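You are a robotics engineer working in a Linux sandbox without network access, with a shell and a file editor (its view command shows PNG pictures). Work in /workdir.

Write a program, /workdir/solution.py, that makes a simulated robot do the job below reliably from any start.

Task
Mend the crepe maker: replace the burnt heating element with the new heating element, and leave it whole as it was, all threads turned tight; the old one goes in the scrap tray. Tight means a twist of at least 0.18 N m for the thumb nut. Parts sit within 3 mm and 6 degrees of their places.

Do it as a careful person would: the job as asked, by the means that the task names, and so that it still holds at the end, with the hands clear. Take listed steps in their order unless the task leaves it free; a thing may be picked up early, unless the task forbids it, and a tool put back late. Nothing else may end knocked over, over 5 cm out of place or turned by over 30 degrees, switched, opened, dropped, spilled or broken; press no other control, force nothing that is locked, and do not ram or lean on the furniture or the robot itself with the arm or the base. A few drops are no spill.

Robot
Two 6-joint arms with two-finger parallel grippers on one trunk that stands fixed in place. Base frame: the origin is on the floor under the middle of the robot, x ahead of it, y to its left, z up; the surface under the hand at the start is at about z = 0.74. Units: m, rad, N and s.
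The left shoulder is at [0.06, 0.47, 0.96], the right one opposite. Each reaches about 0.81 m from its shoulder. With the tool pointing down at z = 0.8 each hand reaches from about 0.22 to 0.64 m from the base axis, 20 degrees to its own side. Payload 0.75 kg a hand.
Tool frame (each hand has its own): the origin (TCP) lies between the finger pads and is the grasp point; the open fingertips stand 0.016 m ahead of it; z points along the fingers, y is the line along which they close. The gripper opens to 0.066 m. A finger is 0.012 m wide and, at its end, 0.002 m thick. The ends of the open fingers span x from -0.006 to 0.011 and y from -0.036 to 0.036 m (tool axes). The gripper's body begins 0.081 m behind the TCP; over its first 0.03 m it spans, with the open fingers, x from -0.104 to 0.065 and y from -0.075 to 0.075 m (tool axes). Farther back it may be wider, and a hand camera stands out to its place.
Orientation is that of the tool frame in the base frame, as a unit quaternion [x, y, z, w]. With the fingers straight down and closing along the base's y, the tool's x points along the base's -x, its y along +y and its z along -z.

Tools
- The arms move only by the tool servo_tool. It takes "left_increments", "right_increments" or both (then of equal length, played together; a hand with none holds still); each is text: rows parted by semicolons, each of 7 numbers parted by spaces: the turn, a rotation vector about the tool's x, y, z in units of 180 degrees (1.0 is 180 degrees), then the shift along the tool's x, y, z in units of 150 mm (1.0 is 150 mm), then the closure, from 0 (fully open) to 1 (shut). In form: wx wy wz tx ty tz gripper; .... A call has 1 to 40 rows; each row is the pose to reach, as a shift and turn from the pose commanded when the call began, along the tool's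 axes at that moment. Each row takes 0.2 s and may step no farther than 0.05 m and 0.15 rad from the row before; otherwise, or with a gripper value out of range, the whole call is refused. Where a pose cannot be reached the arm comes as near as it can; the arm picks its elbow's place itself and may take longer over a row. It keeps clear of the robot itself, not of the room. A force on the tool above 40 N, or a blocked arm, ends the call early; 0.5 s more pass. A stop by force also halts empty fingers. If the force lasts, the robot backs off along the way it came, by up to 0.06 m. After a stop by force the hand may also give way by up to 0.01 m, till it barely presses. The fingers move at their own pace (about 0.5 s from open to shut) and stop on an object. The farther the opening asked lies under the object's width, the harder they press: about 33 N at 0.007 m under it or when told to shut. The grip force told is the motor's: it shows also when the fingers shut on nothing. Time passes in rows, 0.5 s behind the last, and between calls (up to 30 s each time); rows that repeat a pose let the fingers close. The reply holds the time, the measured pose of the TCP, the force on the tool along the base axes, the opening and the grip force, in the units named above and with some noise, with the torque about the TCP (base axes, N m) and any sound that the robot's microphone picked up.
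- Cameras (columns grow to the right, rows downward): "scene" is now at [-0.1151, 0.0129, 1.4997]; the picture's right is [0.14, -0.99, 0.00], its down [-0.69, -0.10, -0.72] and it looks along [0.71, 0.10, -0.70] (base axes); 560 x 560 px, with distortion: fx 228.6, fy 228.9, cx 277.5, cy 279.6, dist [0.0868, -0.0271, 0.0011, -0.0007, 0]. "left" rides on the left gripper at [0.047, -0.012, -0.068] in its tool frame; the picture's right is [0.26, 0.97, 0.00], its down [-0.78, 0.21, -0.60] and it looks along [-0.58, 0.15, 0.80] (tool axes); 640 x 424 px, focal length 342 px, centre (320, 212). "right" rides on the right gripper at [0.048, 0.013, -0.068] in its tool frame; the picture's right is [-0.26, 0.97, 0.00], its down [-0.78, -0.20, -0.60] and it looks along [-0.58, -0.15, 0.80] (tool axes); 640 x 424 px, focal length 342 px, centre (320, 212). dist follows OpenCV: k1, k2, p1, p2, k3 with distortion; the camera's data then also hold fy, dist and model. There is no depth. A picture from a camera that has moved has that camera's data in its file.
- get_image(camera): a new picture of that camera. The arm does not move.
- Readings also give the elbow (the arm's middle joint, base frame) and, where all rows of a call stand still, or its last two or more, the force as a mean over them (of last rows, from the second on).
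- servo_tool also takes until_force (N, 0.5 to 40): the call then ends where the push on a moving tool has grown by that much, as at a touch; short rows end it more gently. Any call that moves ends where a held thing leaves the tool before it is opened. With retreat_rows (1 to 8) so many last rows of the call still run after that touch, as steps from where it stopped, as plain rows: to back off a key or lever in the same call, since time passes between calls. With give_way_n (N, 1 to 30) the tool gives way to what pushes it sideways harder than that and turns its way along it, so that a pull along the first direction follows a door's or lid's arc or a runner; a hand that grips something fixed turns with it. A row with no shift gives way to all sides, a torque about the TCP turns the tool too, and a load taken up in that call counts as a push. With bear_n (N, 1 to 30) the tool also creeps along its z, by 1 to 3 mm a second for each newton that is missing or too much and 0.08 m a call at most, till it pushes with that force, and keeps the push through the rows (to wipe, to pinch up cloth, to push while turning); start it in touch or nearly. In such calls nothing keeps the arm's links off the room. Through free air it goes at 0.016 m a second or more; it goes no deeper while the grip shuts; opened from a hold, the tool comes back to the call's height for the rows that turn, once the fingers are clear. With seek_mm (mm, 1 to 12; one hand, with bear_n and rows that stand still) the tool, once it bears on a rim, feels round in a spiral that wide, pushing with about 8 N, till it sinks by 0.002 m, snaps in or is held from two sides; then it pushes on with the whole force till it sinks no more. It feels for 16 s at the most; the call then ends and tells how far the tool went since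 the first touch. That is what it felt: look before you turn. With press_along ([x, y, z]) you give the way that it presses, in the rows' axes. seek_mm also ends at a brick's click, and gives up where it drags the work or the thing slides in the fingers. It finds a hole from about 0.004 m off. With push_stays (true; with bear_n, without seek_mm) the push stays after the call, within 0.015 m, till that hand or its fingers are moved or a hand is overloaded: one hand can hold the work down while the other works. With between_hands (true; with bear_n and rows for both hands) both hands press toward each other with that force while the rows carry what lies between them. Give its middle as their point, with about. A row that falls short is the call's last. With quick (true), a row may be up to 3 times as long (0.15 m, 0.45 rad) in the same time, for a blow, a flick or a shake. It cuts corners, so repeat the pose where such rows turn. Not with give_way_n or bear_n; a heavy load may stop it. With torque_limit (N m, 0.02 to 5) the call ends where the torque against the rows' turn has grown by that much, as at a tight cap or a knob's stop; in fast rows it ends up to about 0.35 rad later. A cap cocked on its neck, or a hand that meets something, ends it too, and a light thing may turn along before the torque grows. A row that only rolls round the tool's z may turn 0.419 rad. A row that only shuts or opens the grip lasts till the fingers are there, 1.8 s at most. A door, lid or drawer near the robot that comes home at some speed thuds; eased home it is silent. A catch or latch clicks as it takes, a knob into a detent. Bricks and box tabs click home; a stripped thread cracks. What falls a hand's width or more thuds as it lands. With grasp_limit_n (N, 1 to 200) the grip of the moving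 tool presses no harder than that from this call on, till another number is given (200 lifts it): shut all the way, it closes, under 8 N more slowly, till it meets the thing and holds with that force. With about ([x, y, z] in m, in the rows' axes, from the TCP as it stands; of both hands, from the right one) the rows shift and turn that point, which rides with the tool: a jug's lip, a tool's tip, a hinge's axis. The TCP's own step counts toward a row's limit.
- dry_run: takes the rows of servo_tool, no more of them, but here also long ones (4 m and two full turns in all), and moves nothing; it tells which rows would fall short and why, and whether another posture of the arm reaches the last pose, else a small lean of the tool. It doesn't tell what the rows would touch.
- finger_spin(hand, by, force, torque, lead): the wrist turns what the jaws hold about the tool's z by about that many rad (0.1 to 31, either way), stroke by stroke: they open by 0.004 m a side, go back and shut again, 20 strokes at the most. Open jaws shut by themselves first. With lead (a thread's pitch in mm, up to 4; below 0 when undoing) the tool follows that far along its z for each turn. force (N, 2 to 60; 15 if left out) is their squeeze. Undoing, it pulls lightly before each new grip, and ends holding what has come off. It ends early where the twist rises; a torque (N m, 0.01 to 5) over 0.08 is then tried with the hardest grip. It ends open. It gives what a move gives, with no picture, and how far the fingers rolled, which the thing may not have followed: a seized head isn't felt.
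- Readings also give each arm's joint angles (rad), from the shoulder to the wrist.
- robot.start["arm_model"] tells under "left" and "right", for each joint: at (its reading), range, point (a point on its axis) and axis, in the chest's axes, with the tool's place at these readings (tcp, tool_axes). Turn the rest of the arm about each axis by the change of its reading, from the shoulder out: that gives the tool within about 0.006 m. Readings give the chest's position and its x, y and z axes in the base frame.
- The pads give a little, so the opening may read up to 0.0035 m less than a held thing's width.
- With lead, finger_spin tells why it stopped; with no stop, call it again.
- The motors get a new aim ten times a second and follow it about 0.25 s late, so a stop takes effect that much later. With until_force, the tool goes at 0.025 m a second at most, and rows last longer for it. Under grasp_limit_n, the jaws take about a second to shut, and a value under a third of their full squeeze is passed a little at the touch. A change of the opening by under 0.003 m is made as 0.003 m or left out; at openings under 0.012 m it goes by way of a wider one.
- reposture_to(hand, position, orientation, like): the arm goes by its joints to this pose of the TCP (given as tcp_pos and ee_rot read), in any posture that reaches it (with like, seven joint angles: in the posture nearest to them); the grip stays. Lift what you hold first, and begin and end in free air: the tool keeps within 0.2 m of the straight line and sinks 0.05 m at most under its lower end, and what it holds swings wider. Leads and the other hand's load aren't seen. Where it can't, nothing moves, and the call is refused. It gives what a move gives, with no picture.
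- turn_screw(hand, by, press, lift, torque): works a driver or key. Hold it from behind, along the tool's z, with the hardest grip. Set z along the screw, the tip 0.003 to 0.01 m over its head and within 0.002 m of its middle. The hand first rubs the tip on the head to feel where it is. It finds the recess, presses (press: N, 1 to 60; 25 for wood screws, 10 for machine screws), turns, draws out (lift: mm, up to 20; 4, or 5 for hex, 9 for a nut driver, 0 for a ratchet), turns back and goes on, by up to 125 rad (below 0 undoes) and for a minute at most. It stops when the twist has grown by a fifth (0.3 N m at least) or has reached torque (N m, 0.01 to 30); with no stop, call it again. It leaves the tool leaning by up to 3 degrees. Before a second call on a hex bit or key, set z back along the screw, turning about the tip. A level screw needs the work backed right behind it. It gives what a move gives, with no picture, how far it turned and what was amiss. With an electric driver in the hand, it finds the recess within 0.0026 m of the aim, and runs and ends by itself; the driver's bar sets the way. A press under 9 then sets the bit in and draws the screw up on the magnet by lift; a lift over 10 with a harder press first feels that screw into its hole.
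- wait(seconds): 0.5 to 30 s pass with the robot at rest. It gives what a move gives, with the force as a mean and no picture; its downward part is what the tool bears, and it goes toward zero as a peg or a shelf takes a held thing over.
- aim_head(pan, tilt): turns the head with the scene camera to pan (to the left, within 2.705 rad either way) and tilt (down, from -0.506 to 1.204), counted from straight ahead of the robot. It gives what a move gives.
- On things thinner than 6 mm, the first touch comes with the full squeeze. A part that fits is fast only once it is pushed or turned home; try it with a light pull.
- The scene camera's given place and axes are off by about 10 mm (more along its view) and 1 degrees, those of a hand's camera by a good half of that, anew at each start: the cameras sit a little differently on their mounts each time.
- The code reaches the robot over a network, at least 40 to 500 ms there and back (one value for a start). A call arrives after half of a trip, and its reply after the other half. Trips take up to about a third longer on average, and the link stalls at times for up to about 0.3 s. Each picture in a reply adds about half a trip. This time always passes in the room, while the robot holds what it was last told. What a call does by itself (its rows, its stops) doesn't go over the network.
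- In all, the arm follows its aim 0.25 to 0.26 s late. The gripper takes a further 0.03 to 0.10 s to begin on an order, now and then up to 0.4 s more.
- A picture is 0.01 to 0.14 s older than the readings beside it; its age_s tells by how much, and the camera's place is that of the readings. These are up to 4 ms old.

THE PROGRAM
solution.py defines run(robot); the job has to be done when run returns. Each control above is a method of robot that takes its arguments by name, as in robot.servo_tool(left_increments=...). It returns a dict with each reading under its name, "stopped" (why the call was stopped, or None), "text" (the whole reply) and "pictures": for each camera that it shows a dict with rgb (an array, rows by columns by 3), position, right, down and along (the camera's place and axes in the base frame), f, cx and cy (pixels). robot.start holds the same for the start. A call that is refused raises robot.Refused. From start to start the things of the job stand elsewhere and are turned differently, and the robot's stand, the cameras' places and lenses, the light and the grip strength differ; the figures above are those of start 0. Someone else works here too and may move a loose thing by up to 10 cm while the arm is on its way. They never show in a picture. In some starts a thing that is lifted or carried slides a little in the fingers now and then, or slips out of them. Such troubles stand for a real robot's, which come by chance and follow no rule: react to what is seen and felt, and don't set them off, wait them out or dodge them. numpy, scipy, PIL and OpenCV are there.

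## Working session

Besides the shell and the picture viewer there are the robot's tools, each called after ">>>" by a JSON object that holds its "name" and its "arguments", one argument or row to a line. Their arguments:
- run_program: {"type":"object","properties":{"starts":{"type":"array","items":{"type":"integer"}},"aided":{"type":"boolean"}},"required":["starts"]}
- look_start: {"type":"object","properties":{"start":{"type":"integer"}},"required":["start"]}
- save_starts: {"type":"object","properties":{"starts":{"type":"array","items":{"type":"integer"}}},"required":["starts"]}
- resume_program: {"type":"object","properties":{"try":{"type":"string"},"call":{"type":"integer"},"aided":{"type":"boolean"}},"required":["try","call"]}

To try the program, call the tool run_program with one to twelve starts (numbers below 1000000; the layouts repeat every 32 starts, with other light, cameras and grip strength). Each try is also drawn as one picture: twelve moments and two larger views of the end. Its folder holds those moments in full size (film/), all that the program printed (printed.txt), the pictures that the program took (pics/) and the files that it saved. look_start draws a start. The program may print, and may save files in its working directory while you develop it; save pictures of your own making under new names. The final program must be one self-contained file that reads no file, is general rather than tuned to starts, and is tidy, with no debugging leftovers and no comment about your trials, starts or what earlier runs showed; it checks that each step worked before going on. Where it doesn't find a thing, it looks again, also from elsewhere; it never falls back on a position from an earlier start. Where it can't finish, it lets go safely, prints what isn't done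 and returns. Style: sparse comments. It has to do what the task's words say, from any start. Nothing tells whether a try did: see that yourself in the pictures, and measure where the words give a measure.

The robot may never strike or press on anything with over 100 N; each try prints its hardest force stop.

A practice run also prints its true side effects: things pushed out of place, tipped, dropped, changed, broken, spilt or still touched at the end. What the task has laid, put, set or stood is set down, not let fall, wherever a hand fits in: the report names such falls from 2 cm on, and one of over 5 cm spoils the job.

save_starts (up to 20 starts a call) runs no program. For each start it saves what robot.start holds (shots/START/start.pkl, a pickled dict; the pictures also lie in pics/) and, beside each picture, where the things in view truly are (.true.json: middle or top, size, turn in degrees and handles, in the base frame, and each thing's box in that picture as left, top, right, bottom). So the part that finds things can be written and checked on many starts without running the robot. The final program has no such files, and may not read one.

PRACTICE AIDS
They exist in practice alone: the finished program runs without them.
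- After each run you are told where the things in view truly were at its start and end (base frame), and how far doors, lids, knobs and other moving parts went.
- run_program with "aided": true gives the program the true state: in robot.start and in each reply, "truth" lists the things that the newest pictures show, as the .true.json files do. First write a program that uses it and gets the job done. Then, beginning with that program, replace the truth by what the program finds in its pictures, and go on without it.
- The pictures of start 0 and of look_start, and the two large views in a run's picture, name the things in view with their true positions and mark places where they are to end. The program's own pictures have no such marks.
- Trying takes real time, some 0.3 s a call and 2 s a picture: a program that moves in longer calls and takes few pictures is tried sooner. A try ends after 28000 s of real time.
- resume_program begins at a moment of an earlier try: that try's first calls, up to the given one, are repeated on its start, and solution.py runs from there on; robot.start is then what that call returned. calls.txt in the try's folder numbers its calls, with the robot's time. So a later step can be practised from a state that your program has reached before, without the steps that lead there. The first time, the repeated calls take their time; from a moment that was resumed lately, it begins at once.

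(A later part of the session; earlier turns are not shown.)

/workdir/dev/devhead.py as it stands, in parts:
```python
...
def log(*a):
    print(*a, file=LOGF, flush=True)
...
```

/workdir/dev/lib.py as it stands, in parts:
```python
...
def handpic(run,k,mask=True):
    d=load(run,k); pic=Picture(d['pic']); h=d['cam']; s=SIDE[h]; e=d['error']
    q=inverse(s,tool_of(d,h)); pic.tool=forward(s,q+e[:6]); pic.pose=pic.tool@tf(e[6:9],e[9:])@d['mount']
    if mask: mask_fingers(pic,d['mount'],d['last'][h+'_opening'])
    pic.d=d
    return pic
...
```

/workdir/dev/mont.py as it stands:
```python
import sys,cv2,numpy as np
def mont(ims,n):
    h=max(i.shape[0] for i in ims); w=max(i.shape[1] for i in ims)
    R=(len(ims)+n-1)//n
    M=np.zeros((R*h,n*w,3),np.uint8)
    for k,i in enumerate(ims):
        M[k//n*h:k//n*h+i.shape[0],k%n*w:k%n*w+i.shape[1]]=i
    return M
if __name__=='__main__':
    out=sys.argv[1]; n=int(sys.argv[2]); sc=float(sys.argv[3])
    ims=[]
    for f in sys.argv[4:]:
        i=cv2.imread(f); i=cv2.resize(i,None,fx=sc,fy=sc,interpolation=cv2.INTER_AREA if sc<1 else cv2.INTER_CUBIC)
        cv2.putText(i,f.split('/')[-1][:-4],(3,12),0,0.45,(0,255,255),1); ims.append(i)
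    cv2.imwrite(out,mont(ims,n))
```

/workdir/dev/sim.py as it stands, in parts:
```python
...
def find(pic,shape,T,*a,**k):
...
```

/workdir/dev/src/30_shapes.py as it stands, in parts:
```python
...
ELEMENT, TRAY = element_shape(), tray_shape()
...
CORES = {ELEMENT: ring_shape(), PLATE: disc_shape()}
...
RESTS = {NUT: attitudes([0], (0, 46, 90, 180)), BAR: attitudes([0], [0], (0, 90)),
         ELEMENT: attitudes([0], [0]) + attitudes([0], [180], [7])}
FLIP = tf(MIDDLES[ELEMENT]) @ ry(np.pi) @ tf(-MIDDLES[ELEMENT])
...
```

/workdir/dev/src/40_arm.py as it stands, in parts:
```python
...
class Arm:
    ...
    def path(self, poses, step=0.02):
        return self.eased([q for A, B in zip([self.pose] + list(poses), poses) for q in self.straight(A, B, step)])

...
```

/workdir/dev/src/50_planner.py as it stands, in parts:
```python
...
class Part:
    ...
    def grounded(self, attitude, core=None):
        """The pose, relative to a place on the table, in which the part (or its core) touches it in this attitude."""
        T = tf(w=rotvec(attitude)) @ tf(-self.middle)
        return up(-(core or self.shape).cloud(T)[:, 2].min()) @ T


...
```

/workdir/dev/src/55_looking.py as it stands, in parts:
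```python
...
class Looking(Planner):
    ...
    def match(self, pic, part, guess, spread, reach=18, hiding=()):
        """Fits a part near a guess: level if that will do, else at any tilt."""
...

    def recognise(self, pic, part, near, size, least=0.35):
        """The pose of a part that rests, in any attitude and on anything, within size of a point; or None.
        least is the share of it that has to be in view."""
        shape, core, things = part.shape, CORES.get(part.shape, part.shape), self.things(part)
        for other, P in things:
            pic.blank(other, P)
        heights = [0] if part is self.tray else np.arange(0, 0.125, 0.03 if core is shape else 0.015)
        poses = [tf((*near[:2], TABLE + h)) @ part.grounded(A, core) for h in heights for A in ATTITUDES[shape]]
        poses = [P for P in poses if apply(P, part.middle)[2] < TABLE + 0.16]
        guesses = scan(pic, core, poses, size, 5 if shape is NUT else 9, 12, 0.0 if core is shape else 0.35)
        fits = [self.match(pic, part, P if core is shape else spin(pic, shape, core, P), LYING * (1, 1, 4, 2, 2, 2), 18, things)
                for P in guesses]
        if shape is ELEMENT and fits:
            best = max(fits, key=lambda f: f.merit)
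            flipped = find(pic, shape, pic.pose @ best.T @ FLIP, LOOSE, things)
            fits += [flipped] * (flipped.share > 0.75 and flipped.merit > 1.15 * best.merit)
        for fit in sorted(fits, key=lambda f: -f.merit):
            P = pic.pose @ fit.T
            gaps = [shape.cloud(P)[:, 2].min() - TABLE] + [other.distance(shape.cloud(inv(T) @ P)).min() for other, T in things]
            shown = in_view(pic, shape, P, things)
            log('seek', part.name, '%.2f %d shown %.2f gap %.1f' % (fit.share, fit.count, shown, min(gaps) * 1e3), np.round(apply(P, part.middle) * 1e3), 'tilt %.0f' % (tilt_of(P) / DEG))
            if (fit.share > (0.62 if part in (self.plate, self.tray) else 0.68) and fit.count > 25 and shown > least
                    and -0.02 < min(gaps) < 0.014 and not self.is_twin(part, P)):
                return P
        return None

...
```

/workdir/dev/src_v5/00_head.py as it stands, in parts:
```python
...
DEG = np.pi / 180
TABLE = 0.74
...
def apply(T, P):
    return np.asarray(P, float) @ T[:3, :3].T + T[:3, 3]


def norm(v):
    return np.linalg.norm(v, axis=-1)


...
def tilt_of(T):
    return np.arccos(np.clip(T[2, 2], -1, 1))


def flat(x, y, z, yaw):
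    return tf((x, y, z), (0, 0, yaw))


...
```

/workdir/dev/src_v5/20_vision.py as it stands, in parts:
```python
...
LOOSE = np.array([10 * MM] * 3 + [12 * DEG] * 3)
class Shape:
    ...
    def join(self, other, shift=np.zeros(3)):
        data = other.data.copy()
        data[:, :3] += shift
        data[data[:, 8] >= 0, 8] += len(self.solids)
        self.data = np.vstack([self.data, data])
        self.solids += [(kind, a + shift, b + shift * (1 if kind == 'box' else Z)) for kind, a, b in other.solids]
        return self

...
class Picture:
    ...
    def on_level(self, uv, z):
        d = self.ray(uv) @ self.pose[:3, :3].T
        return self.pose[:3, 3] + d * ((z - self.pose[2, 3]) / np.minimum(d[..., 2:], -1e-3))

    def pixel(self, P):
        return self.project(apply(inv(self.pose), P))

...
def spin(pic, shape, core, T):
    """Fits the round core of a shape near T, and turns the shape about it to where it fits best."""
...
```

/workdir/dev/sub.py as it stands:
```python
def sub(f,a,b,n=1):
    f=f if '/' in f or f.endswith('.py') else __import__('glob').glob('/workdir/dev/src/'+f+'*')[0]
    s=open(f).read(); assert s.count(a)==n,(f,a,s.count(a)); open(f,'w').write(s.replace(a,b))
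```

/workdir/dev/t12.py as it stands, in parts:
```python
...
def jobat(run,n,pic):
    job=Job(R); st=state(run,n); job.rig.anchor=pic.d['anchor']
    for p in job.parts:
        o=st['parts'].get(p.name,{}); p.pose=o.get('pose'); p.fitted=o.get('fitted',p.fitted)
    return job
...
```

```bash
cd /workdir/dev; cat src/65_nuts* src/70_job* src/90_run*
```

```text
# ---------------------------------------------------------------- the thumb nuts

ROLL_END = 2.85
PERCH, STUD_TIP = 6 * MM, 14 * MM
ASTRIDE = 0.04
ORIGIN = np.zeros(3)


def rolled(A, angle, shift=0.0):
    n = int(abs(angle) / 0.415) + 1
    return [up(shift * k / n) @ A @ rz(angle * k / n) for k in range(1, n + 1)]


class Nuts(Fitting):
    def over(self, nut, roll, lift=0.0):
        """The left hand upright round a nut, its last joint at roll."""
        T = tips(apply(nut.pose, nut.spot) + lift * Z)
        return T @ tf(PAD) @ rz(self.left.solve(T)[5] - roll) @ tf(-PAD)

    def straddle(self, nut, roll):
        arm = self.left
        self.alone(arm)
        nut.pose = self.seat(nut)
        arm.grip = closure(ASTRIDE)
        arm.swing(self.over(nut, roll, 0.026), CLEAR)
        pic = self.see(arm)
        if not self.spot(arm, pic, nut, TRACKED * (2, 2, 2, 1, 1, 1), 40, self.seat(nut)):
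            self.lose(nut, 'on its stud')
        arm.line(self.over(nut, roll), step=0.012)

    def centre(self, nut, roll):
        """Brings the open fingers round a nut, and tells how far it stands over its seat."""
        arm = self.left
        if abs(arm.q[5] - roll) > 0.5 or arm.opening < ASTRIDE - 0.005:
            arm.fingers(ASTRIDE)
            self.straddle(nut, roll)
        if not self.spot(arm, arm.look(), nut, TRACKED * (1.5, 1.5, 1.5, 1, 1, 1)):
            self.lose(nut, 'on its stud')
        for _ in range(3):
            if np.all(np.abs(apply(inv(arm.pose) @ nut.pose, nut.spot) - PAD) < [0.002, 0.003, 0.002]):
                break
            arm.line(self.over(nut, roll))
        log('risen %.1f' % ((nut.pose - self.seat(nut))[2, 3] * 1e3))
        return (nut.pose - self.seat(nut))[2, 3]

    def on_axis(self, nut):
        """The command that puts the hand's axis on the nut's."""
        return tf((nut.pose - self.left.pose)[:3, 3] * (1, 1, 0)) @ self.left.read_pose()

    def stroke(self, nut, angle, back=True):
        """Shuts the fingers and turns; then opens them and turns back."""
        A = self.on_axis(nut)
        steps = [0.0, A] + rolled(A, angle, 0.001 if angle < 0 else -0.002)
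        nut.pose = up(-angle / (2 * np.pi) * 0.9 * MM) @ nut.pose
        return self.rig.play({self.left: steps + ([ASTRIDE] + rolled(steps[-1], -angle) if back else [])})

    def turn_back(self, angle):
        self.rig.play({self.left: [ASTRIDE] + rolled(self.left.aim, angle)})

    def unscrew(self, nut):
        arm = self.left
        self.straddle(nut, -ROLL_END)
        for count in range(16):
            risen = self.centre(nut, -ROLL_END)
            nearly = count >= 6 or (risen > 5.5 * MM and count > 0)
            if not self.stroke(nut, -2 * ROLL_END, back=not nearly) or not nearly:
                continue
            if arm.holds(nut.width):
                arm.line(up(0.007) @ arm.pose, free=False)
                say('lift', count, arm.read('force'))
                if arm.read('force')[2] > -9:
                    self.attach(arm, nut, tf(apply(arm.pose, PAD) - nut.spot))
                    return self.lift(arm)
                self.rig.ease(arm)
            self.turn_back(2 * ROLL_END)
        raise Trouble('the %s does not come off' % nut.name)

    def perch(self, nut):
        """Sets a nut on its stud, the camera looking across the maker."""
        arm, inward = self.left, -np.sign(nut.seat[0, 3])
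        self.offer(nut, self.seat(nut) @ rz(np.pi / 2 - 0.8 * inward if inward else 0.8), STUD_TIP)
        self.slip_on({arm: ORIGIN}, STUD_TIP)
        self.sink({arm: ORIGIN}, PERCH - MM)
        nut.pose, nut.fitted, nut.astray, arm.load = tf(arm.load_pose[:3, 3]), True, False, None
        self.rig.ease(arm)
        self.turn_back(arm.q[5] - ROLL_END)

    def wind(self, nut):
        """A slow stroke; where it meets resistance, twists on as hard as the grip allows and tells the torque."""
        arm, A = self.left, self.on_axis(nut)
        self.rig.play({arm: [0.0, A]})
        turns = [up(-0.001) @ A @ rz(2 * ROLL_END * k / 30) for k in range(1, 31)]
        if self.rig.play({arm: turns}, torque_limit=0.12):
            self.turn_back(-2 * ROLL_END)
            return 0.0
        torque = 0.0
        while torque < 0.45 and arm.holds(nut.width) and len(turns) > 26 and arm.q[5] > -ROLL_END:
            self.rig.play({arm: [arm.aim @ rz(0.05)]})
            torque, turns = max(torque, arm.read('wrist_torque')[2]), turns[1:]
        self.turn_back(arm.q[5] - ROLL_END)
        return torque

    def tighten(self, nut):
        torque = 0.0
        for count in range(16):
            risen = self.centre(nut, ROLL_END)
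            friction = min(abs(self.left.read('wrist_torque')[2]), 0.14) if count else 0.14
            if torque > friction + 0.22 and risen < 2.2 * MM:
                say('tight', nut.name, count, torque, friction, '%.1f' % (risen * 1e3))
                return self.left.line(up(0.035) @ self.left.pose)
            if risen > 1.5 * MM and count < 7:
                self.stroke(nut, 2 * ROLL_END)
            else:
                torque = self.wind(nut)
        raise Trouble('the %s does not get tight' % nut.name)


# ---------------------------------------------------------------- the job

EAR = 0.13
PLUG_MOUTH, BAR_MOUTHS, PLATE_MOUTH = 11 * MM, (23.5 * MM, 11.5 * MM), 19.5 * MM
OVER_STUDS = 0.07


def ears(M):
    return apply(M, [(-EAR, 0, 0), (EAR, 0, 0)])


def towed(M, g, goal):
    """The poses that the maker takes while its ear on the side g is drawn straight to goal."""
    ear, tail, way = apply(M, (g * EAR, 0, 0)), apply(M, (-g * 0.2, 0, 0)), []
    for p in np.linspace(ear, goal, int(norm(goal - ear) / 0.012) + 2)[1:]:
        ahead = unit(p - tail)
        tail = p - (0.2 + EAR) * ahead
        way.append(flat(*(p - EAR * ahead), np.arctan2(g * ahead[1], g * ahead[0])))
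    return way


class Job(Nuts):
    def prepare(self):
        for arm in self.arms:
            arm.grip = 0.0
        self.rig.move({arm: arm.route(down((0.36, 0.42 * arm.side, 0.97))) for arm in self.arms}, free=True)
        for arm in self.arms:
            for x, y in ((0.3, 0.3), (0.34, 0.55), (0.25, 0.45)):
                if arm.find_mount():
                    break
                arm.swing(down((x, y * arm.side, 0.97), 0.6 * arm.side))
        self.find_maker()
        self.home = self.rig.anchor
        self.survey(self.new, self.tray)

    # sliding the maker

    def tow_plan(self, goal, futile):
        """Which hand is to take which ear, how, and where to draw it, to bring the maker nearer to goal."""
        M = self.rig.anchor
        room = self.room_beside(self.footprints()[1:])
        least = min(room[cells(apply(P, MAKER_FOOT))].min() for P in (M, goal))
        misses = dict(zip((-1, 1), ears(goal) - ears(M)))
        for share, g in ((s, g) for s in (1, 0.7, 0.4) for g in sorted(misses, key=lambda g: -norm(misses[g]))):
            end = apply(M, (g * EAR, 0, 0)) + share * misses[g]
            way = towed(M, g, end)
            foot = np.array([apply(P, MAKER_FOOT) for P in way])
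            if (norm(share * misses[g]) < 0.014 or room[cells(foot)].min() < min(least - 0.004, 0.008)
                    or not self.table.over(foot, 0.05).all()):
                continue
            for pitch, arm in ((p, arm) for p in np.arange(0, 0.65, 0.1) for arm in self.arms):
                grip = tips((g * EAR, 0, 0.106), np.pi * (arm.side < 0), pitch) @ up(0.007)
                if (arm, g) not in futile and all(arm.reaches(P @ grip, raised(P @ grip), spare=0.7) for P in (M, way[-1])):
                    return arm, g, grip, end
        return None

    def tow(self, arm, g, grip, end):
        self.alone(arm)
        arm.grip = closure(0.056)
        arm.swing(self.rig.anchor @ grip @ up(-0.045), CLEAR)
        self.see(arm, need=True)
        M = self.rig.anchor
        arm.approach(M @ grip)
        arm.fingers(0)
        if not arm.holds(0.0355):
            raise Trouble('the fingers missed the ear of the plate')
        way = [up(0.002) @ P @ grip for P in towed(M, g, end)]
        if self.rig.play({arm: arm.path(way)}) and norm(np.array(arm.read('force'))) < 33:
            short = (way[-1] - arm.pose)[:3, 3] * (1, 1, 0)
            self.rig.play({arm: [tf(short * t) @ arm.aim for t in (0.4, 0.8, 1.1)]})
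        say('tow', arm.name, g, '%.0f' % (tilt_of(grip) / DEG), np.round((way[-1] - arm.pose)[:3, 3] * 1e3), arm.read('force'), arm.opening)
        self.rig.ease(arm)
        arm.fingers(0.056)
        self.rig.set_anchor(towed(M, g, np.r_[apply(arm.pose, PAD)[:2], TABLE])[-1])
        arm.line(arm.pose @ up(-0.045))
        if not (self.face(arm, apply(self.rig.anchor, (0.06 * g, 0, 0.1)), 0.27) and self.see(arm, moved=True).maker_seen):
            self.find_maker()

    def slide(self, goal, good_enough):
        futile = []
        for _ in range(7):
            log('slide', mmdeg(self.rig.anchor), mmdeg(goal))
            if good_enough():
                return True
            plan, before = self.tow_plan(goal, futile), ears(self.rig.anchor)
            if plan is None:
                return False
            self.tow(*plan)
            if norm(ears(self.rig.anchor) - before).max() < 0.008:
                futile.append(plan[:2])
        return good_enough()

    def draw_near(self):
        """Slides the maker to where the left hand reaches all of it from above and both hands reach its handles."""
        if not self.workable(self.rig.anchor, 0.8):
            bench = self.bench()
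            if bench is None:
                raise Trouble('there is no room to work on the maker')
            self.slide(bench, lambda: norm(ears(bench) - ears(self.rig.anchor)).max() < 0.06 and self.workable(self.rig.anchor, 0.8))
            self.survey()
        self.plan_parks()
        for distance, turn in ((0.3, 0.0), (0.2, 0.5)):
            if self.face(self.right, apply(self.rig.anchor, (0.1, 0, 0.1)), distance, turn):
                self.see(self.right)

    def make_room(self, part):
        """Slides the maker away from a part that lies too close to it to be taken."""
        M = self.rig.anchor
        x, y, z = apply(inv(M), part.centre)
        way = -np.sign(x) * X if abs(x) - 0.03 > abs(y) else -np.sign(y) * Y
        goal = M @ tf(0.045 * way)
        if self.plate.fitted and z < 0.08 and max(abs(x), abs(y)) < 0.26:
            self.slide(goal, lambda: norm(ears(goal) - ears(self.rig.anchor)).max() < 0.02)

    def slide_back(self):
        near = lambda limit: norm(ears(self.home) - ears(self.rig.anchor)).max() < limit
        if not self.slide(self.home, lambda: near(0.03)) and not near(0.05):
            raise Trouble('the maker is not back where it stood')

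    # the plate

    @property
    def holes(self):
        return {arm: np.array([-arm.side * EAR, 0, 0.031]) for arm in self.arms}

    def handle_grips(self, other_end):
        """For each hand, how it can hold the plate both where it is and at the other end, or None."""
        plate = self.plate
        if plate.astray:
            self.search(plate)
            self.rest(*self.arms)
        if plate.fitted:
            plate.pose = self.seat(plate)
        plate.pose = plate.pose @ rz(np.pi * (plate.pose[1, 0] > 0))
        options = {arm: [self.handle_grip(arm, plate.pose, other_end, spare=s) for s in (1.0, 0.6, 0.2)] for arm in self.arms}
        return {arm: next((G for G in options[arm] if G is not None), None) for arm in self.arms[::-1]}

    def drag_plate(self):
        """Slides the plate over the table to its park, with whichever hand reaches it."""
        plate = self.plate
        for arm, grip in self.handle_grips(plate.park).items():
            if grip is not None:
                self.take(arm, plate, grip)
                over = up(max(0.0, plate.pose[2, 3] - TABLE) + MM) @ plate.park
                arm.line(arm.placing(over), step=0.01)
                return self.let_go(arm)
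        raise Trouble('the plate is out of reach')

    def take_plate(self, other_end):
        """Takes the plate by both handles, each hand after its own look."""
        plate, seen = self.plate, {}
        if any(grip is None for grip in self.handle_grips(other_end).values()) and not plate.fitted:
            self.drag_plate()
        for arm, grip in self.handle_grips(other_end).items():
            if grip is None:
                raise Trouble('a handle of the plate is out of reach')
            arm.grip = 0.0
            over = plate.pose @ grip @ up(-0.035)
            arm.swing(over @ up(-0.035 * arm.reaches(over @ up(-0.035))), CLEAR)
            for hover in (arm.line, arm.settle):
                pic = self.see(arm, need=plate.fitted)
                if plate.fitted:
                    plate.pose = self.seat(plate)
                elif not self.spot(arm, pic, plate, reach=40):
                    self.lose(plate, 'where it was')
                hover(plate.pose @ grip @ up(-0.021))
            arm.approach(plate.pose @ grip)
            seen[arm] = plate.pose
        self.rig.play({arm: [0.0] for arm in self.arms})
        if not all(arm.holds(plate.width) for arm in self.arms):
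            raise Trouble('the fingers missed a handle of the plate')
        for arm in self.arms:
            self.attach(arm, plate, seen[arm])

    def carry_plate(self, place, hover):
        """Lifts the plate over the studs, carries it and brings it down to hover over a place."""
        P, top = self.borne(self.holes), self.seat(self.plate)[2, 3] + OVER_STUDS
        if P[2, 3] < top - 0.01:
            self.bring(self.holes, up(0.022) @ P)
        for Q, step in ((flat(*P[:2, 3], top, yaw_of(P)), 0.018), (flat(*place[:2, 3], top, yaw_of(place)), 0.022),
                        (up(hover) @ place, 0.018)):
            self.bring(self.holes, Q, step=step)
            for arm in self.arms:
                self.see(arm)
            log('plate', mmdeg(self.borne(self.holes)), [arm.read('force') for arm in self.arms])

    def leave_plate(self, place):
        self.bring(self.holes, up(-0.002) @ place, free=False)
        self.plate.pose = self.borne(self.holes)
        log('plate down', mmdeg(inv(place) @ self.plate.pose), [arm.read('force') for arm in self.arms])
        self.rig.ease(*self.arms)
        for arm in self.arms:
            arm.load = None
        self.rig.play({arm: [OPEN] for arm in self.arms})
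        self.rig.move({arm: arm.path([arm.pose @ up(-0.04)]) for arm in self.arms}, free=True)

    def park_plate(self):
        plate = self.plate
        self.carry_plate(plate.park, 0.014)
        self.leave_plate(plate.park)
        plate.astray = not self.spot(self.left, self.left.look(), plate)

    def plate_off(self):
        if self.plate.fitted and not self.workable(self.rig.anchor, 0.4):
            self.draw_near()
        self.take_plate(self.plate.park)
        self.park_plate()

    def plate_on(self):
        plate = self.plate
        self.take_plate(self.seat(plate))
        self.carry_plate(self.seat(plate), PLATE_MOUTH + 0.022)
        self.slip_on(self.holes, PLATE_MOUTH, deep=True)
        self.leave_plate(self.seat(plate))
        plate.fitted, plate.astray = True, False
        for arm in self.arms:
            self.check_seated(arm, plate)

    # the inside

    def remove(self, part):
        """Takes a part out of the maker and lays it aside."""
        arm = self.left
        self.look_up(part)
        if part.fitted:
            self.plan_parks()
            if part.shape is NUT:
                self.unscrew(part)
            else:
                part.pose = self.seat(part)
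                self.take(arm, part, part.grips[0])
                if part is self.old:
                    self.unplug()
                arm.line(up(0.03) @ arm.pose, step=0.008, free=False)
                self.lift(arm, 0.02)
            self.lay(arm, [part.park])
        self.stow(part)

    def unplug(self):
        arm, P = self.left, self.left.pose
        for force in (12, 20, 28, 36, 44, 52):
            self.rig.move({arm: [blend(arm.aim, arm.pressing(P, force * Z), t) for t in (0.5, 1)]})
            say('pull', force, arm.read('force'), np.round((arm.pose - P)[:3, 3] * 1e3, 1))
            if (arm.pose - P)[2, 3] > 0.005:
                return
        raise Trouble('the burnt element does not come out')

    def plug_in(self):
        arm, new = self.left, self.new
        self.offer(new, self.seat(new), PLUG_MOUTH + 0.01)
        self.slip_on({arm: new.spot}, PLUG_MOUTH, oriented=True)
        P, gap = arm.placing(self.seat(new)), np.inf
        for force in (8, 16, 24, 30, 35):
            self.rig.play({arm: [blend(arm.aim, arm.pressing(P, -force * Z), t) for t in (0.33, 0.66, 1)]})
            self.see(arm)
            say('push', force, arm.read('force'), np.round(self.offset(arm, new.spot) * 1e3, 1), extra(self.rig.now))
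            before, gap = gap, self.offset(arm, new.spot)[2]
            if force > 20 and before - 0.7 * MM < gap < 3.5 * MM:
                return self.leave_seated(arm)
        raise Trouble('the new element does not go home')

    def bar_on(self):
        arm, bar = self.left, self.bar
        self.offer(bar, self.seat(bar), BAR_MOUTHS[0])
        for mouth in BAR_MOUTHS:
            self.slip_on({arm: ORIGIN}, mouth, oriented=True)
        self.bring({arm: ORIGIN}, up(-MM) @ self.seat(bar), free=False)
        self.leave_seated(arm)

    def screw_on(self, nut):
        self.look_up(nut)
        if not nut.fitted:
            self.perch(nut)
        self.tighten(nut)

    def scrap(self):
        for _ in range(5):
            self.search(self.tray)
            self.ready(self.old)
            inside = apply(inv(self.tray.pose) @ self.old.pose, np.vstack([hoops(76), patch(20, -88, -62)]))
            say('in tray', np.abs(inside).max(0))
            if np.all(np.abs(inside) < (0.109, 0.109, 0.016)):
                return
            self.transfer(self.old, self.tray_places())
        raise Trouble('the burnt element does not lie inside the tray')

    def steps(self):
        left, right, inner = self.nuts
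        return [('find the maker and the parts', self.prepare),
                ('draw the maker within reach', self.draw_near),
                ('lay the new element ready', lambda: self.stow(self.new)),
                ('take the left thumb nut off', lambda: self.remove(left)),
                ('take the right thumb nut off', lambda: self.remove(right)),
                ('lift the plate off', self.plate_off),
                ('take the inner thumb nut off', lambda: self.remove(inner)),
                ('take the clamp bar off', lambda: self.remove(self.bar)),
                ('pull the burnt element out', lambda: self.remove(self.old)),
                ('plug the new element in', self.plug_in),
                ('put the clamp bar back', self.bar_on),
                ('screw the inner thumb nut tight', lambda: self.screw_on(inner)),
                ('put the plate back', self.plate_on),
                ('screw the left thumb nut tight', lambda: self.screw_on(left)),
                ('screw the right thumb nut tight', lambda: self.screw_on(right)),
                ('lay the burnt element in the scrap tray', self.scrap),
                ('slide the maker back', self.slide_back)]

    # mishaps

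    def set_down(self, arms):
        """Puts what the hands hold down at its park or, failing that, where it is."""
        part = arms[0].load
        try:
            if len(arms) == 2:
                return self.park_plate()
            if part is not self.plate:
                if arms[0].pose[2, 3] < CLEAR - 0.03:
                    self.lift(arms[0])
                P = arms[0].load_pose
                free = self.free_places(part.foot, P[:2, 3], np.arange(6) * np.pi / 3, self.footprints() + [apply(P, part.foot)], 0.015)
                return self.lay(arms[0], [part.park] * int(norm((P - part.park)[:2, 3]) > 0.04) + list(free)[:300:3])
        except Trouble as trouble:
            print(trouble)
        if any(arm.load for arm in arms):
            self.let_go(*(arm for arm in arms if arm.load))

    def clear_hands(self):
        """Stops pressing, sets down what is held, and lifts the hands clear."""
        self.rig.ease(*self.arms)
        for arm in self.arms:
            if not arm.load and arm.grip == 1 and arm.opening > 0.004:
                arm.fingers(arm.opening + 0.014)
            if not arm.load and arm.pose[2, 3] < CLEAR - 0.01:
                back = arm.pose @ up(-0.03 * arm.reaches(arm.pose @ up(-0.03)))
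                self.rig.play({arm: arm.path([back, arm.above(back, CLEAR)])})
        holders = [arm for arm in self.arms if arm.load]
        if holders:
            self.set_down(holders)

    def recover(self):
        self.clear_hands()
        part, self.hemmed_in = self.hemmed_in, None
        if part:
            self.make_room(part)
        if self.maker_missed:
            self.find_maker()
            if self.plate.fitted and self.old.fitted:
                self.draw_near()

    def retire(self):
        self.clear_hands()
        self.rest(*self.arms)


def run(robot):
    job = Job(robot)

    def attempt(name, step, tries):
        for count in range(tries):
            try:
                if count:
                    job.recover()
                step()
                return True
            except (Trouble, robot.Refused) as trouble:
                print('%s: %s' % (name, trouble))
        return False

    steps = job.steps()
    while steps and attempt(*steps[0], tries=6):
        steps.pop(0)
    undone = [name for name, _ in steps]
    if not attempt('take the hands away', job.retire, tries=3):
        undone.append('take the hands away')
    print('Not done: ' + '; '.join(undone) if undone else 'Done.')
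```

```bash
cd /workdir/dev; cat t12.py t14.py t22.py t23.py sub.py lg.sh; cat devrun.py devhead.py devflip.py devdrop.py
```

```text
from lib import *
import lib, builtins
class R: start=pickle.load(open('/workdir/shots/0/start.pkl','rb'))
def jobat(run,n,pic):
    job=Job(R); st=state(run,n); job.rig.anchor=pic.d['anchor']
    for p in job.parts:
        o=st['parts'].get(p.name,{}); p.pose=o.get('pose'); p.fitted=o.get('fitted',p.fitted)
    return job
def test(run,n,k,name,size=0.13,verbose=True):
    pic=handpic(run,k); job=jobat(run,n,pic); part=next(p for p in job.parts if name in p.name); part.fitted=False
    near=pic.on_level(np.array([320,212-85.]),TABLE)
    if verbose: lib.log=lambda *a:print('   ',*a)
    t=time.time(); P=job.recognise(pic,part,near,size)
    print(run,k,name,None if P is None else (np.round(apply(P,part.middle)*1e3),round(np.degrees(tilt_of(P)))),'%.1fs'%(time.time()-t))
    return draw(pic,[] if P is None else [(part.shape,inv(pic.pose)@P,(0,0,255))],0.8,'%s %d'%(run,k))
if __name__=='__main__':
    print(state('015_start34',11)['parts'].keys(), state('015_start34',11)['parts']['clamp bar'].keys())
    ims=[test('015_start34',11,k,'inner') for k in (106,108,109,110)]+[test('015_start48',10,k,'bar') for k in (93,96,97,94)]+[test('015_start53',3,k,'left') for k in (35,37,38,39)]
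    cv2.imwrite('/workdir/pics/a.png',mont(ims,3))
from t12 import *
import multiprocessing as mp
CASES=[('016_start65',2,k,'new') for k in [14,15,20,21,24,26,27,28,29,30,31,32,33,34,35,36,37,38]]+[('016_start68',2,k,'new') for k in (14,15,18,19)]+[('016_start68',8,k,'burnt') for k in (112,113)]+[('016_start70',2,k,'new') for k in (14,15,24,25)]+[('016_start70',8,k,'burnt') for k in (94,95)]
CASES+=[('016_start69',2,k,'new') for k in [11,12,18,20,21,30,32,33,34,35,37,38,39,40,41,42,44,45,47,48,49,50,52,53,54,63,64,65,66,67,68,69,70,71,72,74,76,78,80,84,88,92,96,100,104,108,112]]
def one(c):
    run,n,k,name=c; pic=handpic(run,k); job=jobat(run,n,pic); part=next(p for p in job.parts if name in p.name); part.fitted=False
    near=pic.on_level(np.array([320,212-85.]),TABLE); L=[]; lib.log=lambda *a:L.append(' '.join(map(str,a)))
    tr=[t for t in pic.d['truth'] if 'element' in t['name'] and ('burnt' in t['name'])==(name=='burnt')]
    t=time.time(); P=job.recognise(pic,part,near,0.13); t=time.time()-t
    c0=np.array(tr[0]['centre']) if tr else None
    inr=c0 is not None and np.abs(c0-near)[:2].max()<0.14
    err=None if P is None or c0 is None else norm(apply(P,(0,-.006,.0125))-c0)
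    tag='--' if P is None and not inr else 'miss' if P is None else 'ok' if err is not None and err<0.02 else 'FALSE'
    s='%s %d %s %s %.1fs %s %s'%(run,k,name,tag,t,'' if err is None else 'err %.0f tilt %.0f'%(err*1e3,tilt_of(P)/DEG),'' if not tr else 'true tilt %d px %s'%(tr[0]['tilt'],np.round(pic.pixel(c0))))
    return tag,s,L,draw(pic,[] if P is None else [(part.shape,inv(pic.pose)@P,(0,0,255))],0.42,'%s %d %s'%(run[-2:],k,tag))
if __name__=='__main__':
    cv2.setNumThreads(1)
    with mp.Pool(2) as p: R_=p.map(one,CASES,1)
    for tag,s,L,im in R_:
        print(s)
        if len(sys.argv)>1 and tag in sys.argv[1:]:
            for l in L[:3]: print('      ',l)
    from collections import Counter; print(Counter(r[0] for r in R_))
    cv2.imwrite('/workdir/pics/a.png',mont([r[3] for r in R_ if r[0] in('miss','FALSE')][:36] or [R_[0][3]],6))
from t19 import *
import multiprocessing as mp
FLIP=up(0.0042)@ry(np.pi)@up(-0.0042)
def cases(run):
    k=None; P=None
    for l in open(f'/workdir/runs/{run}/log.txt',errors='ignore'):
        m=re.match(r'#\d+ pic (\d+)',l)
        if m: k0,k=k,int(m.group(1))
        m=re.match(r'found (\w+) element \[(.*)\]',l)
        if m:
            v=np.array(m.group(2).split(),float); P=tf(v[:3]*MM,v[3:]*DEG)
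            yield run,k0,P,'first'; yield run,k,P,'second'
        if P is not None and re.match(r'spot \w+ element',l):
            yield run,k,P,'spot'; P=None
def one(c):
    run,k,P,tag=c
    if load(run,k)['cam']=='scene': return ''
    pic=handpic(run,k)
    a=max((find(pic,ELEMENT,P,s,(),40) for s in (LOOSE,LYING)),key=lambda f:f.count); b=find(pic,ELEMENT,pic.pose@a.T@FLIP,LOOSE,(),18)
    return '%s %3d %-6s up %.2f %3d merit %4d  flip %.2f %3d merit %4d  ratio %.2f %s tilt %.0f'%(run,k,tag,a.share,a.count,a.merit,b.share,b.count,b.merit,b.count/(a.count+1e-9),'FLIP' if b.merit>a.merit else '',tilt_of(pic.pose@a.T)/DEG)
if __name__=='__main__':
    cv2.setNumThreads(1)
    C=[c for d in sorted(glob.glob('/workdir/runs/01[67]_*')) for c in cases(os.path.basename(d))]
    with mp.Pool(2) as p:
        for s in p.map(one,C,1):
            if s: print(s)
from t19 import *
ims=[]
for run,ks in (('018_start112',(93,94,95)),('018_start103',None)):
    if ks is None:
        ks=[k for k,_ in entries(run,'spot burnt element')][-1:]; ks=[ks[0]-2,ks[0]-1,ks[0]]
    for k in ks:
        pic=handpic(run,k); t=[t for t in pic.d['truth'] if 'burnt' in t['name']][0]; print(k,{a:t[a] for a in ('centre','yaw','tilt')})
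        c=np.array(t['centre']); best=None
        fs=[find(pic,ELEMENT,flat(*c[:2],TABLE+.0168,y*DEG)@rx(-7*DEG)@ry(np.pi),LOOSE,(),40) for y in range(0,360,15)]
        b=max(fs,key=lambda f:f.merit); a=max((find(pic,ELEMENT,P,s,(),40) for P in (pic.pose@b.T@FLIP,levelled(pic.pose@b.T@FLIP,MIDDLES[ELEMENT])) for s in (LOOSE,LYING)),key=lambda f:f.merit)
        print('   up %.2f %d flip %.2f %d'%(a.share,a.merit,b.share,b.merit),mmdeg(pic.pose@b.T),tilt_of(pic.pose@b.T)/DEG)
        ims.append(overlay(pic,ELEMENT,b,'%s %d flipped'%(run[-3:],k),0.8))
cv2.imwrite('/workdir/pics/a.png',mont(ims,3))
def sub(f,a,b,n=1):
    f=f if '/' in f or f.endswith('.py') else __import__('glob').glob('/workdir/dev/src/'+f+'*')[0]
    s=open(f).read(); assert s.count(a)==n,(f,a,s.count(a)); open(f,'w').write(s.replace(a,b))
#!/bin/bash
# lg.sh RUN FROM TO : log between call numbers
awk -v a=$2 -v b=$3 '/^#[0-9]/{n=substr($1,2)+0} n>=a && n<=b' /workdir/runs/$1/log.txt | sed 's/servo_ //; s/  */ /g; s/ rt[0-9]*$//; s/\[ /[/g; s/ \]/]/g; s/\. / /g; s/\.\]/]/g' | cut -c1-${4:-190}


RESUME = @RESUME@
def run(robot):
    import traceback
    job = Job(robot); rig = job.rig
    steps = job.steps() + [("retire", job.retire)]; first, last = 0, @LAST@
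    if RESUME:
        first = RESUME[1]; load_state(job, '/workdir/runs/%s_start%d/state_%d.pkl' % (RESUME[0], START, first))
    for k in range(first, min(last, len(steps))):
        name, step = steps[k]
        for attempt in range(@TRIES@):
            try:
                if attempt: job.recover()
                step(); break
            except (Trouble, robot.Refused) as t:
                say('!! %s: %s (call %d)' % (name, t, NCALL[0]))
            except Exception:
                say(traceback.format_exc()); return
        else:
            return
        dump_state(job, k + 1)
    print('end', NCALL[0], rig.now['clock'], int(time.time() - T0))


# ---------------------------------------------------------------- development only
import pickle, os, time
np.set_printoptions(precision=4, suppress=True, linewidth=200)
LOGF = open('log.txt', 'a'); LOG = []; NPIC = [0]
def log(*a):
    print(*a, file=LOGF, flush=True)
def say(*a):
    log('**', *a)
    if str(a[0]).startswith(('!!', 'Trace')): print(*a)
def extra(r):
    return ' | '.join(l for l in r['text'].split('\n') if not l.startswith(('left_', 'right_', 'chest', 'head', 'clock')) and 'joints allow' not in l)
def mmdeg(T):
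    return np.round(twist(T) * [1e3, 1e3, 1e3, 1 / DEG, 1 / DEG, 1 / DEG], 1)
NCALL = [0]; T0 = time.time()
START = int(os.getcwd().split('start')[-1]) if 'start' in os.getcwd() else -1
def _call(self, tool, **kw):
    r = getattr(self.robot, tool)(**kw); NCALL[0] += 1
    self.now = {**self.now, **r}
    hs = [h for h in SIDE if h + '_increments' in kw or kw.get('hand') == h] or (list(SIDE) if tool == 'wait' else [])
    opts = {k: (v if 'incr' not in k else v.count(';') + 1) for k, v in kw.items()}
    s = '#%d %.1f %s %s' % (NCALL[0], r.get('clock', 0), tool[:6], ' '.join('%s=%s' % (k.replace('_increments', ''), v) for k, v in opts.items()))
    for h in hs:
        a = getattr(self, h)
        s += ' %s%s F%s T%s op %.1f/%.0f' % (h[0].upper(), np.round(a.pose[:3, 3] * 1e3, 1), r[h + '_force'], r[h + '_wrist_torque'], r[h + '_opening'] * 1e3, r[h + '_grip_force'])
    log(s, r.get('stopped') or '', extra(r), 'rt%d' % (time.time() - T0))
    return r
Rig.call = _call
def _picture(self, camera):
    r = self.robot.get_image(camera=camera); NCALL[0] += 1
    NPIC[0] += 1; self.now = {**self.now, **r}
    if NPIC[0] == 1: log(list(r))
    arm = getattr(self, camera, None)
    pickle.dump(dict(pic={**r['pictures'][camera], 'rgb': cv2.imencode('.jpg', r['pictures'][camera]['rgb'], [1, 95])[1]}, anchor=self.anchor, cam=camera, last={k: v for k, v in self.now.items() if k != 'pictures'}, truth=r.get('truth'), call=NCALL[0],
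                     mount=arm and arm.mount, error=arm and arm.error), open('v%03d.pkl' % NPIC[0], 'wb'))
    self.truth = r.get('truth')
    log('#%d pic %d %s' % (NCALL[0], NPIC[0], camera))
    return Picture(r['pictures'][camera])
Rig.picture = _picture
def dump_state(job, name):
    rig = job.rig; plain = lambda o: {k: (v.name if k == 'load' and v else v) for k, v in vars(o).items() if k not in ('rig', 'shape', 'foot', 'grips', 'upright', 'middle', 'turns', 'seat', 'spot', 'width', 'weight')}
    st = dict(arms={h: plain(getattr(rig, h)) for h in SIDE}, parts={p.name: plain(p) for p in job.parts}, home=job.home, table=job.table and vars(job.table), call=NCALL[0], rig={k: getattr(rig, k) for k in ('state', 'doubt', 'anchor')})
    pickle.dump(st, open('state_%s.pkl' % name, 'wb')); log('STATE', name, 'call', NCALL[0], 'rt', int(time.time() - T0))
def load_state(job, path):
    st = pickle.load(open(path, 'rb')); rig = job.rig
    for h in SIDE:
        arm = getattr(rig, h); vars(arm).update(st['arms'][h])
        arm.load = next((p for p in job.parts if p.name == arm.load), None)
    vars(rig).update(st['rig']); job.home = st['home']; job.table = Table.__new__(Table); vars(job.table).update(st['table'])
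    for p in job.parts: vars(p).update(st['parts'][p.name])
    NCALL[0] = st['call']
def things(rig, *names):
    return [t['centre'] + [t['yaw'], t['tilt']] for t in getattr(rig, 'truth', None) or [] if any(n in t['name'] for n in names) and 'centre' in t]
def truth(rig, name, t=None):
    return [flat(*x['centre'][:2], x['foot_top_z'][0], x['yaw'] * DEG) for x in (t or rig.truth) if x['name'] == name]

_play = Rig.play
def play(self, aims, free=False, **o):
    q0 = {a: (a.q, a.joints_of(a.aim)) for a in aims}
    r = _play(self, aims, free, **o)
    with open('moves.pkl', 'ab') as f:
        for a, p in aims.items():
            pickle.dump(dict(call=NCALL[0], arm=a.name, free=free, q0=q0[a][0], aim0=q0[a][1], cmd=[inverse(a.side, T) for T in p if np.ndim(T)], q=a.q, F=a.read('force'), T=a.read('wrist_torque'), ok=r, op=a.opening), f)
    return r
Rig.play = play


# deliberate flip of the burnt element, to practise turning it over
_steps = Job.steps
def fliptest(job):
    part = job.old
    job.turnings = lambda p, pose: [(pose, tips(SWIVEL, np.pi / 2, 0.7) @ up(0.006), None)]
    try:
        for _ in range(3):
            if part.astray: job.search(part)
            ok = job.turn_over(part); say('!! FLIPPED', ok, NCALL[0])
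            if ok: break
            job.handy = lambda p, pose, spare: Job.handy(job, p, pose, spare) and job.can(job.left, pose @ job.turnings(p, pose)[0][1], 0.7, job.things(p), 0.058)
            job.resettle(part, part.park, job.pinches(part)); del job.handy
    except (Trouble, job.rig.robot.Refused) as t:
        say('!! flip failed', t); job.recover()
    finally:
        del job.turnings; vars(job).pop('handy', None)
    for k in range(4):
        try:
            if k: job.recover()
            elif START % 2:
                job.search(part)
                job.handy = lambda p, pose, spare: bool(job.grips_at(job.left, p, flat(*pose[:3, 3], yaw_of(pose @ ry(np.pi))), p.upright, 0.7)) and not Job.handy(job, p, pose, 0.2)
                try: job.resettle(part, part.park, job.pinches(part)); say('!! REYAWED')
                finally: del job.handy
            job.stow(part); say('!! RIGHTED', NCALL[0]); return
        except (Trouble, job.rig.robot.Refused) as t:
            say('!! righting: %s (call %d)' % (t, NCALL[0]))
    job.recover()
def steps(job):
    s = _steps(job); name, step = s[9]; done = []
    def both():
        if not done: done.append(1); fliptest(job)
        step()
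    s[9] = name, both
    return s
Job.steps = steps


# deliberate drops, to practise the recovery
RNG = np.random.default_rng([START, @SEED@]); DROPPED = []
def fumble(rig, paths, loser, k):
    rows = {}
    for arm, path in paths.items():
        path = (path + path[-1:] * 6)[:k + 3]; loose = closure(arm.span + 0.005) if arm is loser else 1.0
        rows[arm.name + '_increments'] = arm.rows([(T, 1.0) for T in path[:k]] + [(T, loose) for T in path[k:]] + [(path[-1], 1.0)] * 3)
    say('!! FUMBLE', loser.load.name, loser.name, k); DROPPED.append(loser.load.name)
    rig.call('servo_tool', **rows)
    for arm in paths: arm.aim = arm.read_pose()
    part = loser.lost_load()
    if part: raise Trouble('the %s has slipped out of the fingers' % part.name)
_carry = Handling.carry
def carry(self, arm, P):
    if RNG.random() < @CHANCE@ and arm.load.name not in DROPPED and norm((P - arm.load_pose)[:3, 3]) > 0.08:
        hang = arm.pose[2, 3] - arm.load.shape.cloud(arm.load_pose)[:, 2].min()
        path = arm.route(arm.placing(P), max(CLEAR, TABLE + 0.14 + hang))
        fumble(self.rig, {arm: path}, arm, min(33, int(RNG.random() ** 1.3 * len(path) * 0.8)))
    _carry(self, arm, P)
Handling.carry = carry
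_bring = Fitting.bring
def bring(self, holes, *places, step=0.006, free=True):
    if len(holes) == 2 and self.new.fitted and step > 0.015 and 'plate' not in DROPPED and RNG.random() < @PLATE@:
        move = self.rig.move
        def hook(aims, free):
            self.rig.move = move
            fumble(self.rig, aims, self.arms[RNG.integers(2)], min(33, int(RNG.random() * len(aims[self.left]))))
        self.rig.move = hook
        _bring(self, holes, *places, step=step, free=free)
    _bring(self, holes, *places, step=step, free=free)
Fitting.bring = bring
```

```bash
cd /workdir/dev; cat lib.py simall.sh rep.sh; ls ../runs | tail -30; nproc
```

```text
import glob, pickle, json, sys, os, time
sys.path.insert(0,'/workdir/dev')
from mont import mont
for _f in sorted(glob.glob('/workdir/dev/src/*.py')): exec(compile(open(_f).read(),_f,'exec'))
np.set_printoptions(precision=4, suppress=True, linewidth=200)
def load(run,k):
    d=pickle.load(open(f'/workdir/runs/{run}/v{k:03d}.pkl','rb'))
    if d['pic']['rgb'].ndim<3: d['pic']['rgb']=cv2.imdecode(d['pic']['rgb'],1)
    return d
log=say=lambda *a:None
def mmdeg(T): return np.round(twist(T) * [1e3, 1e3, 1e3, 1 / DEG, 1 / DEG, 1 / DEG], 1)
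def draw(pic,items,sc=1.5,label='',crop=None):
    im=(255*(pic.rgb[...,::-1]/255.)**0.7).astype(np.uint8)
    im=cv2.resize(im,None,fx=sc,fy=sc,interpolation=cv2.INTER_CUBIC)
    for it in items:
        shape,T,col=it[:3]
        uv=outline(pic,shape,T,it[3] if len(it)>3 else ())[2]
        for u in uv: cv2.circle(im,tuple(np.round(((u+.5)*sc-.5)*16).astype(int)),10,col,-1,cv2.LINE_AA,4)
    if crop is not None: im=im[int(crop[1]*sc):int(crop[3]*sc),int(crop[0]*sc):int(crop[2]*sc)].copy()
    cv2.putText(im,label,(3,14),0,0.5,(0,255,255),1)
    return im
def tool_of(d,h): return tf(d['last'][h+'_tcp_pos'],Rotation.from_quat(d['last'][h+'_ee_rot']).as_rotvec())
def handpic(run,k,mask=True):
    d=load(run,k); pic=Picture(d['pic']); h=d['cam']; s=SIDE[h]; e=d['error']
    q=inverse(s,tool_of(d,h)); pic.tool=forward(s,q+e[:6]); pic.pose=pic.tool@tf(e[6:9],e[9:])@d['mount']
    if mask: mask_fingers(pic,d['mount'],d['last'][h+'_opening'])
    pic.d=d
    return pic
def npics(run): return len(glob.glob(f'/workdir/runs/{run}/v*.pkl'))
def state(run,n): return pickle.load(open(f'/workdir/runs/{run}/state_{n}.pkl','rb'))
def moves(run):
    out=[]
    with open(f'/workdir/runs/{run}/moves.pkl','rb') as f:
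        try:
            while True: out.append(pickle.load(f))
        except EOFError: return out
def plot(series,title='',size=(460,300)):
    im=np.full((size[1],size[0],3),255,np.uint8); al=np.vstack([np.c_[x,y] for x,y in series]); lo,hi=np.nanmin(al,0),np.nanmax(al,0)+1e-9
    P=lambda x,y:(int(10+(x-lo[0])/(hi[0]-lo[0])*(size[0]-20)),int(size[1]-10-(y-lo[1])/(hi[1]-lo[1])*(size[1]-30)))
    cv2.line(im,P(lo[0],0),P(hi[0],0),(200,200,200));cv2.line(im,P(0,lo[1]),P(0,hi[1]),(200,200,200))
    for (x,y),c in zip(series,((200,0,0),(0,0,220),(0,150,0),(0,150,200))):
        for a,b in zip(x,y):
            if np.isfinite(a+b): cv2.circle(im,P(a,b),2,c,-1)
    cv2.putText(im,'%s x %.3g..%.3g y %.3g..%.3g'%(title,lo[0],hi[0],lo[1],hi[1]),(3,14),0,.45,(0,0,0)); return im
#!/bin/bash
# simall.sh [DROP SEED]: the stand-in on the tables that real runs measured
export OMP_NUM_THREADS=1
for f in /workdir/runs/${RUNS:-01[4-9]}_*/state_1.pkl; do s=${f#*start}; s=${s%/*}; echo $((s%32)) $f $s; done | xargs -P2 -L1 bash -c 'TAG=$2 STATE=$1 python3 sim.py $0 '"$*"' 2>&1 | sed "s/^/$2:/"'
#!/bin/bash
echo "ok $(grep -c 'left out: \[\]' /tmp/o.txt) of $(grep -c 'left out' /tmp/o.txt)"; grep -vE 'left out: \[\]|:end ' /tmp/o.txt | cut -c1-150 | awk -F'(' '!s[$1]++' | head -${1:-14}
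015_start58
015_start62
016_start65
016_start68
016_start69
016_start70
017_start101
017_start74
017_start75
017_start78
017_start82
017_start83
017_start85
017_start86
017_start89
017_start91
017_start95
017_start97
018_start103
018_start108
018_start112
018_start114
018_start118
018_start121
018_start123
018_start124
018_start125
018_start127
018_start129
018_start130
2
```

```bash
cd /workdir/dev; cp -r src src_v6; cat > /tmp/e.py <<'E'
from sub import sub
sub('55','''            best = max(fits, key=lambda f: f.merit)
            flipped = find(pic, shape, pic.pose @ best.T @ FLIP, LOOSE, things)
            fits += [flipped] * (flipped.share > 0.75 and flipped.merit > 1.15 * best.merit)
''','''            best = max(fits, key=lambda f: f.merit)
            flipped = self.on_its_back(pic, part, pic.pose @ best.T, things)
            fits += [flipped] * (flipped.share > 0.75 and flipped.merit > 1.15 * best.merit)
''')
sub('55','''    def recognise(self, pic''','''    def on_its_back(self, pic, part, P, things):
        """Fits an element upside down where an upright one was fitted at P."""
        rest = part.grounded(RESTS[ELEMENT][1])
        x, y, z = pic.on_level(pic.pixel(apply(P, part.middle)), TABLE + apply(rest, part.middle)[2])
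        resting = flat(x, y, TABLE, np.arctan2(-P[0, 1], P[1, 1])) @ rest
        starts = P @ FLIP, resting, spin(pic, ELEMENT, CORES[ELEMENT], resting)
        return max((find(pic, ELEMENT, S, LOOSE, things, 40) for S in starts), key=lambda f: f.merit)

    def recognise(self, pic''')
E
python3 - < /tmp/e.py
cat t19.py | head -30
cat > t24.py <<'E'
from t12 import *
import multiprocessing as mp, re
def cases(run):
    """all pictures on which the element was sought"""
    k=None; n=0; out=[]
    for l in open(f'/workdir/runs/{run}/log.txt',errors='ignore'):
        m=re.match(r'STATE (\d+)',l)
        if m: n=int(m.group(1))
        m=re.match(r'#\d+ pic (\d+)',l)
        if m: k=int(m.group(1))
        m=re.match(r'seek (\w+) element',l)
        if m and (run,n,k,m.group(1)) not in out: out.append((run,n,k,m.group(1)))
    return out
def one(c):
    run,n,k,name=c; pic=handpic(run,k); job=jobat(run,n,pic); part=next(p for p in job.parts if name in p.name); part.fitted=False
    near=pic.on_level(np.array([320,212-85.]),TABLE); L=[]; lib.log=lambda *a:L.append(' '.join(map(str,a)))
    tr=[t for t in pic.d['truth'] or [] if 'element' in t['name'] and ('burnt' in t['name'])==(name=='burnt')]
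    if not tr: return None
    c0=np.array(tr[0]['centre'])
    if np.abs(c0-near)[:2].max()>0.13: return None
    t=time.time(); P=job.recognise(pic,part,near,0.13); t=time.time()-t
    tag='miss' if P is None else 'ok' if abs(tilt_of(P)/DEG-tr[0]['tilt'])<20 and norm((apply(P,(0,-.006,.0125))-c0)[:2])<0.03 else 'FALSE'
    return tag,'%s %d %s %s %.1fs true tilt %d %s'%(run,k,name,tag,t,tr[0]['tilt'],L[0][18:] if L else '')
if __name__=='__main__':
    cv2.setNumThreads(1)
    C=[c for d in sorted(glob.glob('/workdir/runs/'+(sys.argv[1] if len(sys.argv)>1 else '018')+'_*')) for c in cases(os.path.basename(d))]
    print(len(C))
    with mp.Pool(2) as p: R_=[r for r in p.map(one,C,1) if r]
    for tag,s in R_:
        if tag!='ok' or 'tilt 17' in s: print(s)
    from collections import Counter; print(Counter(r[0] for r in R_))
E
OMP_NUM_THREADS=1 timeout 570 python3 t24.py
```

```text
from lib import *
import re
def entries(run,pat):
    k=None
    for l in open(f'/workdir/runs/{run}/log.txt',errors='ignore'):
        m=re.match(r'#\d+ pic (\d+)',l)
        if m: k=int(m.group(1))
        m=re.match(pat+r' (\d\.\d\d)',l)
        if m: yield k,float(m.group(1))
def overlay(pic,S,fit,label,sc=0.8,others=()):
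    im=draw(pic,[],sc,'%s %.2f %d'%(label,fit.share,fit.count))
    rows,P,uv,normal,w=outline(pic,S,fit.T,others)
    off,st=pic.edges_near(uv,normal,2); good=((st>0.2)&(np.abs(off)<1.3)).any(1)
    for u,g in zip(uv,good): cv2.circle(im,tuple(np.round(((u+.5)*sc-.5)*16).astype(int)),12,(0,255,0) if g else (0,0,255),-1,cv2.LINE_AA,4)
    return im
if __name__=='__main__':
    ims=[]
    for run in ['017_start82','017_start83','017_start85']:
        P=state(run,6)['parts']['plate']['pose']
        for k,sh in sorted(entries(run,'spot plate'),key=lambda e:e[1])[:2]:
            pic=handpic(run,k); ims.append(overlay(pic,PLATE,find(pic,PLATE,P,LYING,(),40),'%s %d was %.2f'%(run[4:],k,sh)))
        k,sh=min(entries(run,r'\*\* seated plate'),key=lambda e:e[1]); pic=handpic(run,k); M=pic.d['anchor']
        ims.append(overlay(pic,PLATE,find(pic,PLATE,M@up(.0725),TRACKED*(1,1,1,3,3,3),[(HOUSING,M)]),'%s %d was %.2f'%(run[4:],k,sh),others=[(HOUSING,inv(pic.pose)@M)]))
    cv2.imwrite('/workdir/pics/a.png',mont(ims,3))
152
```

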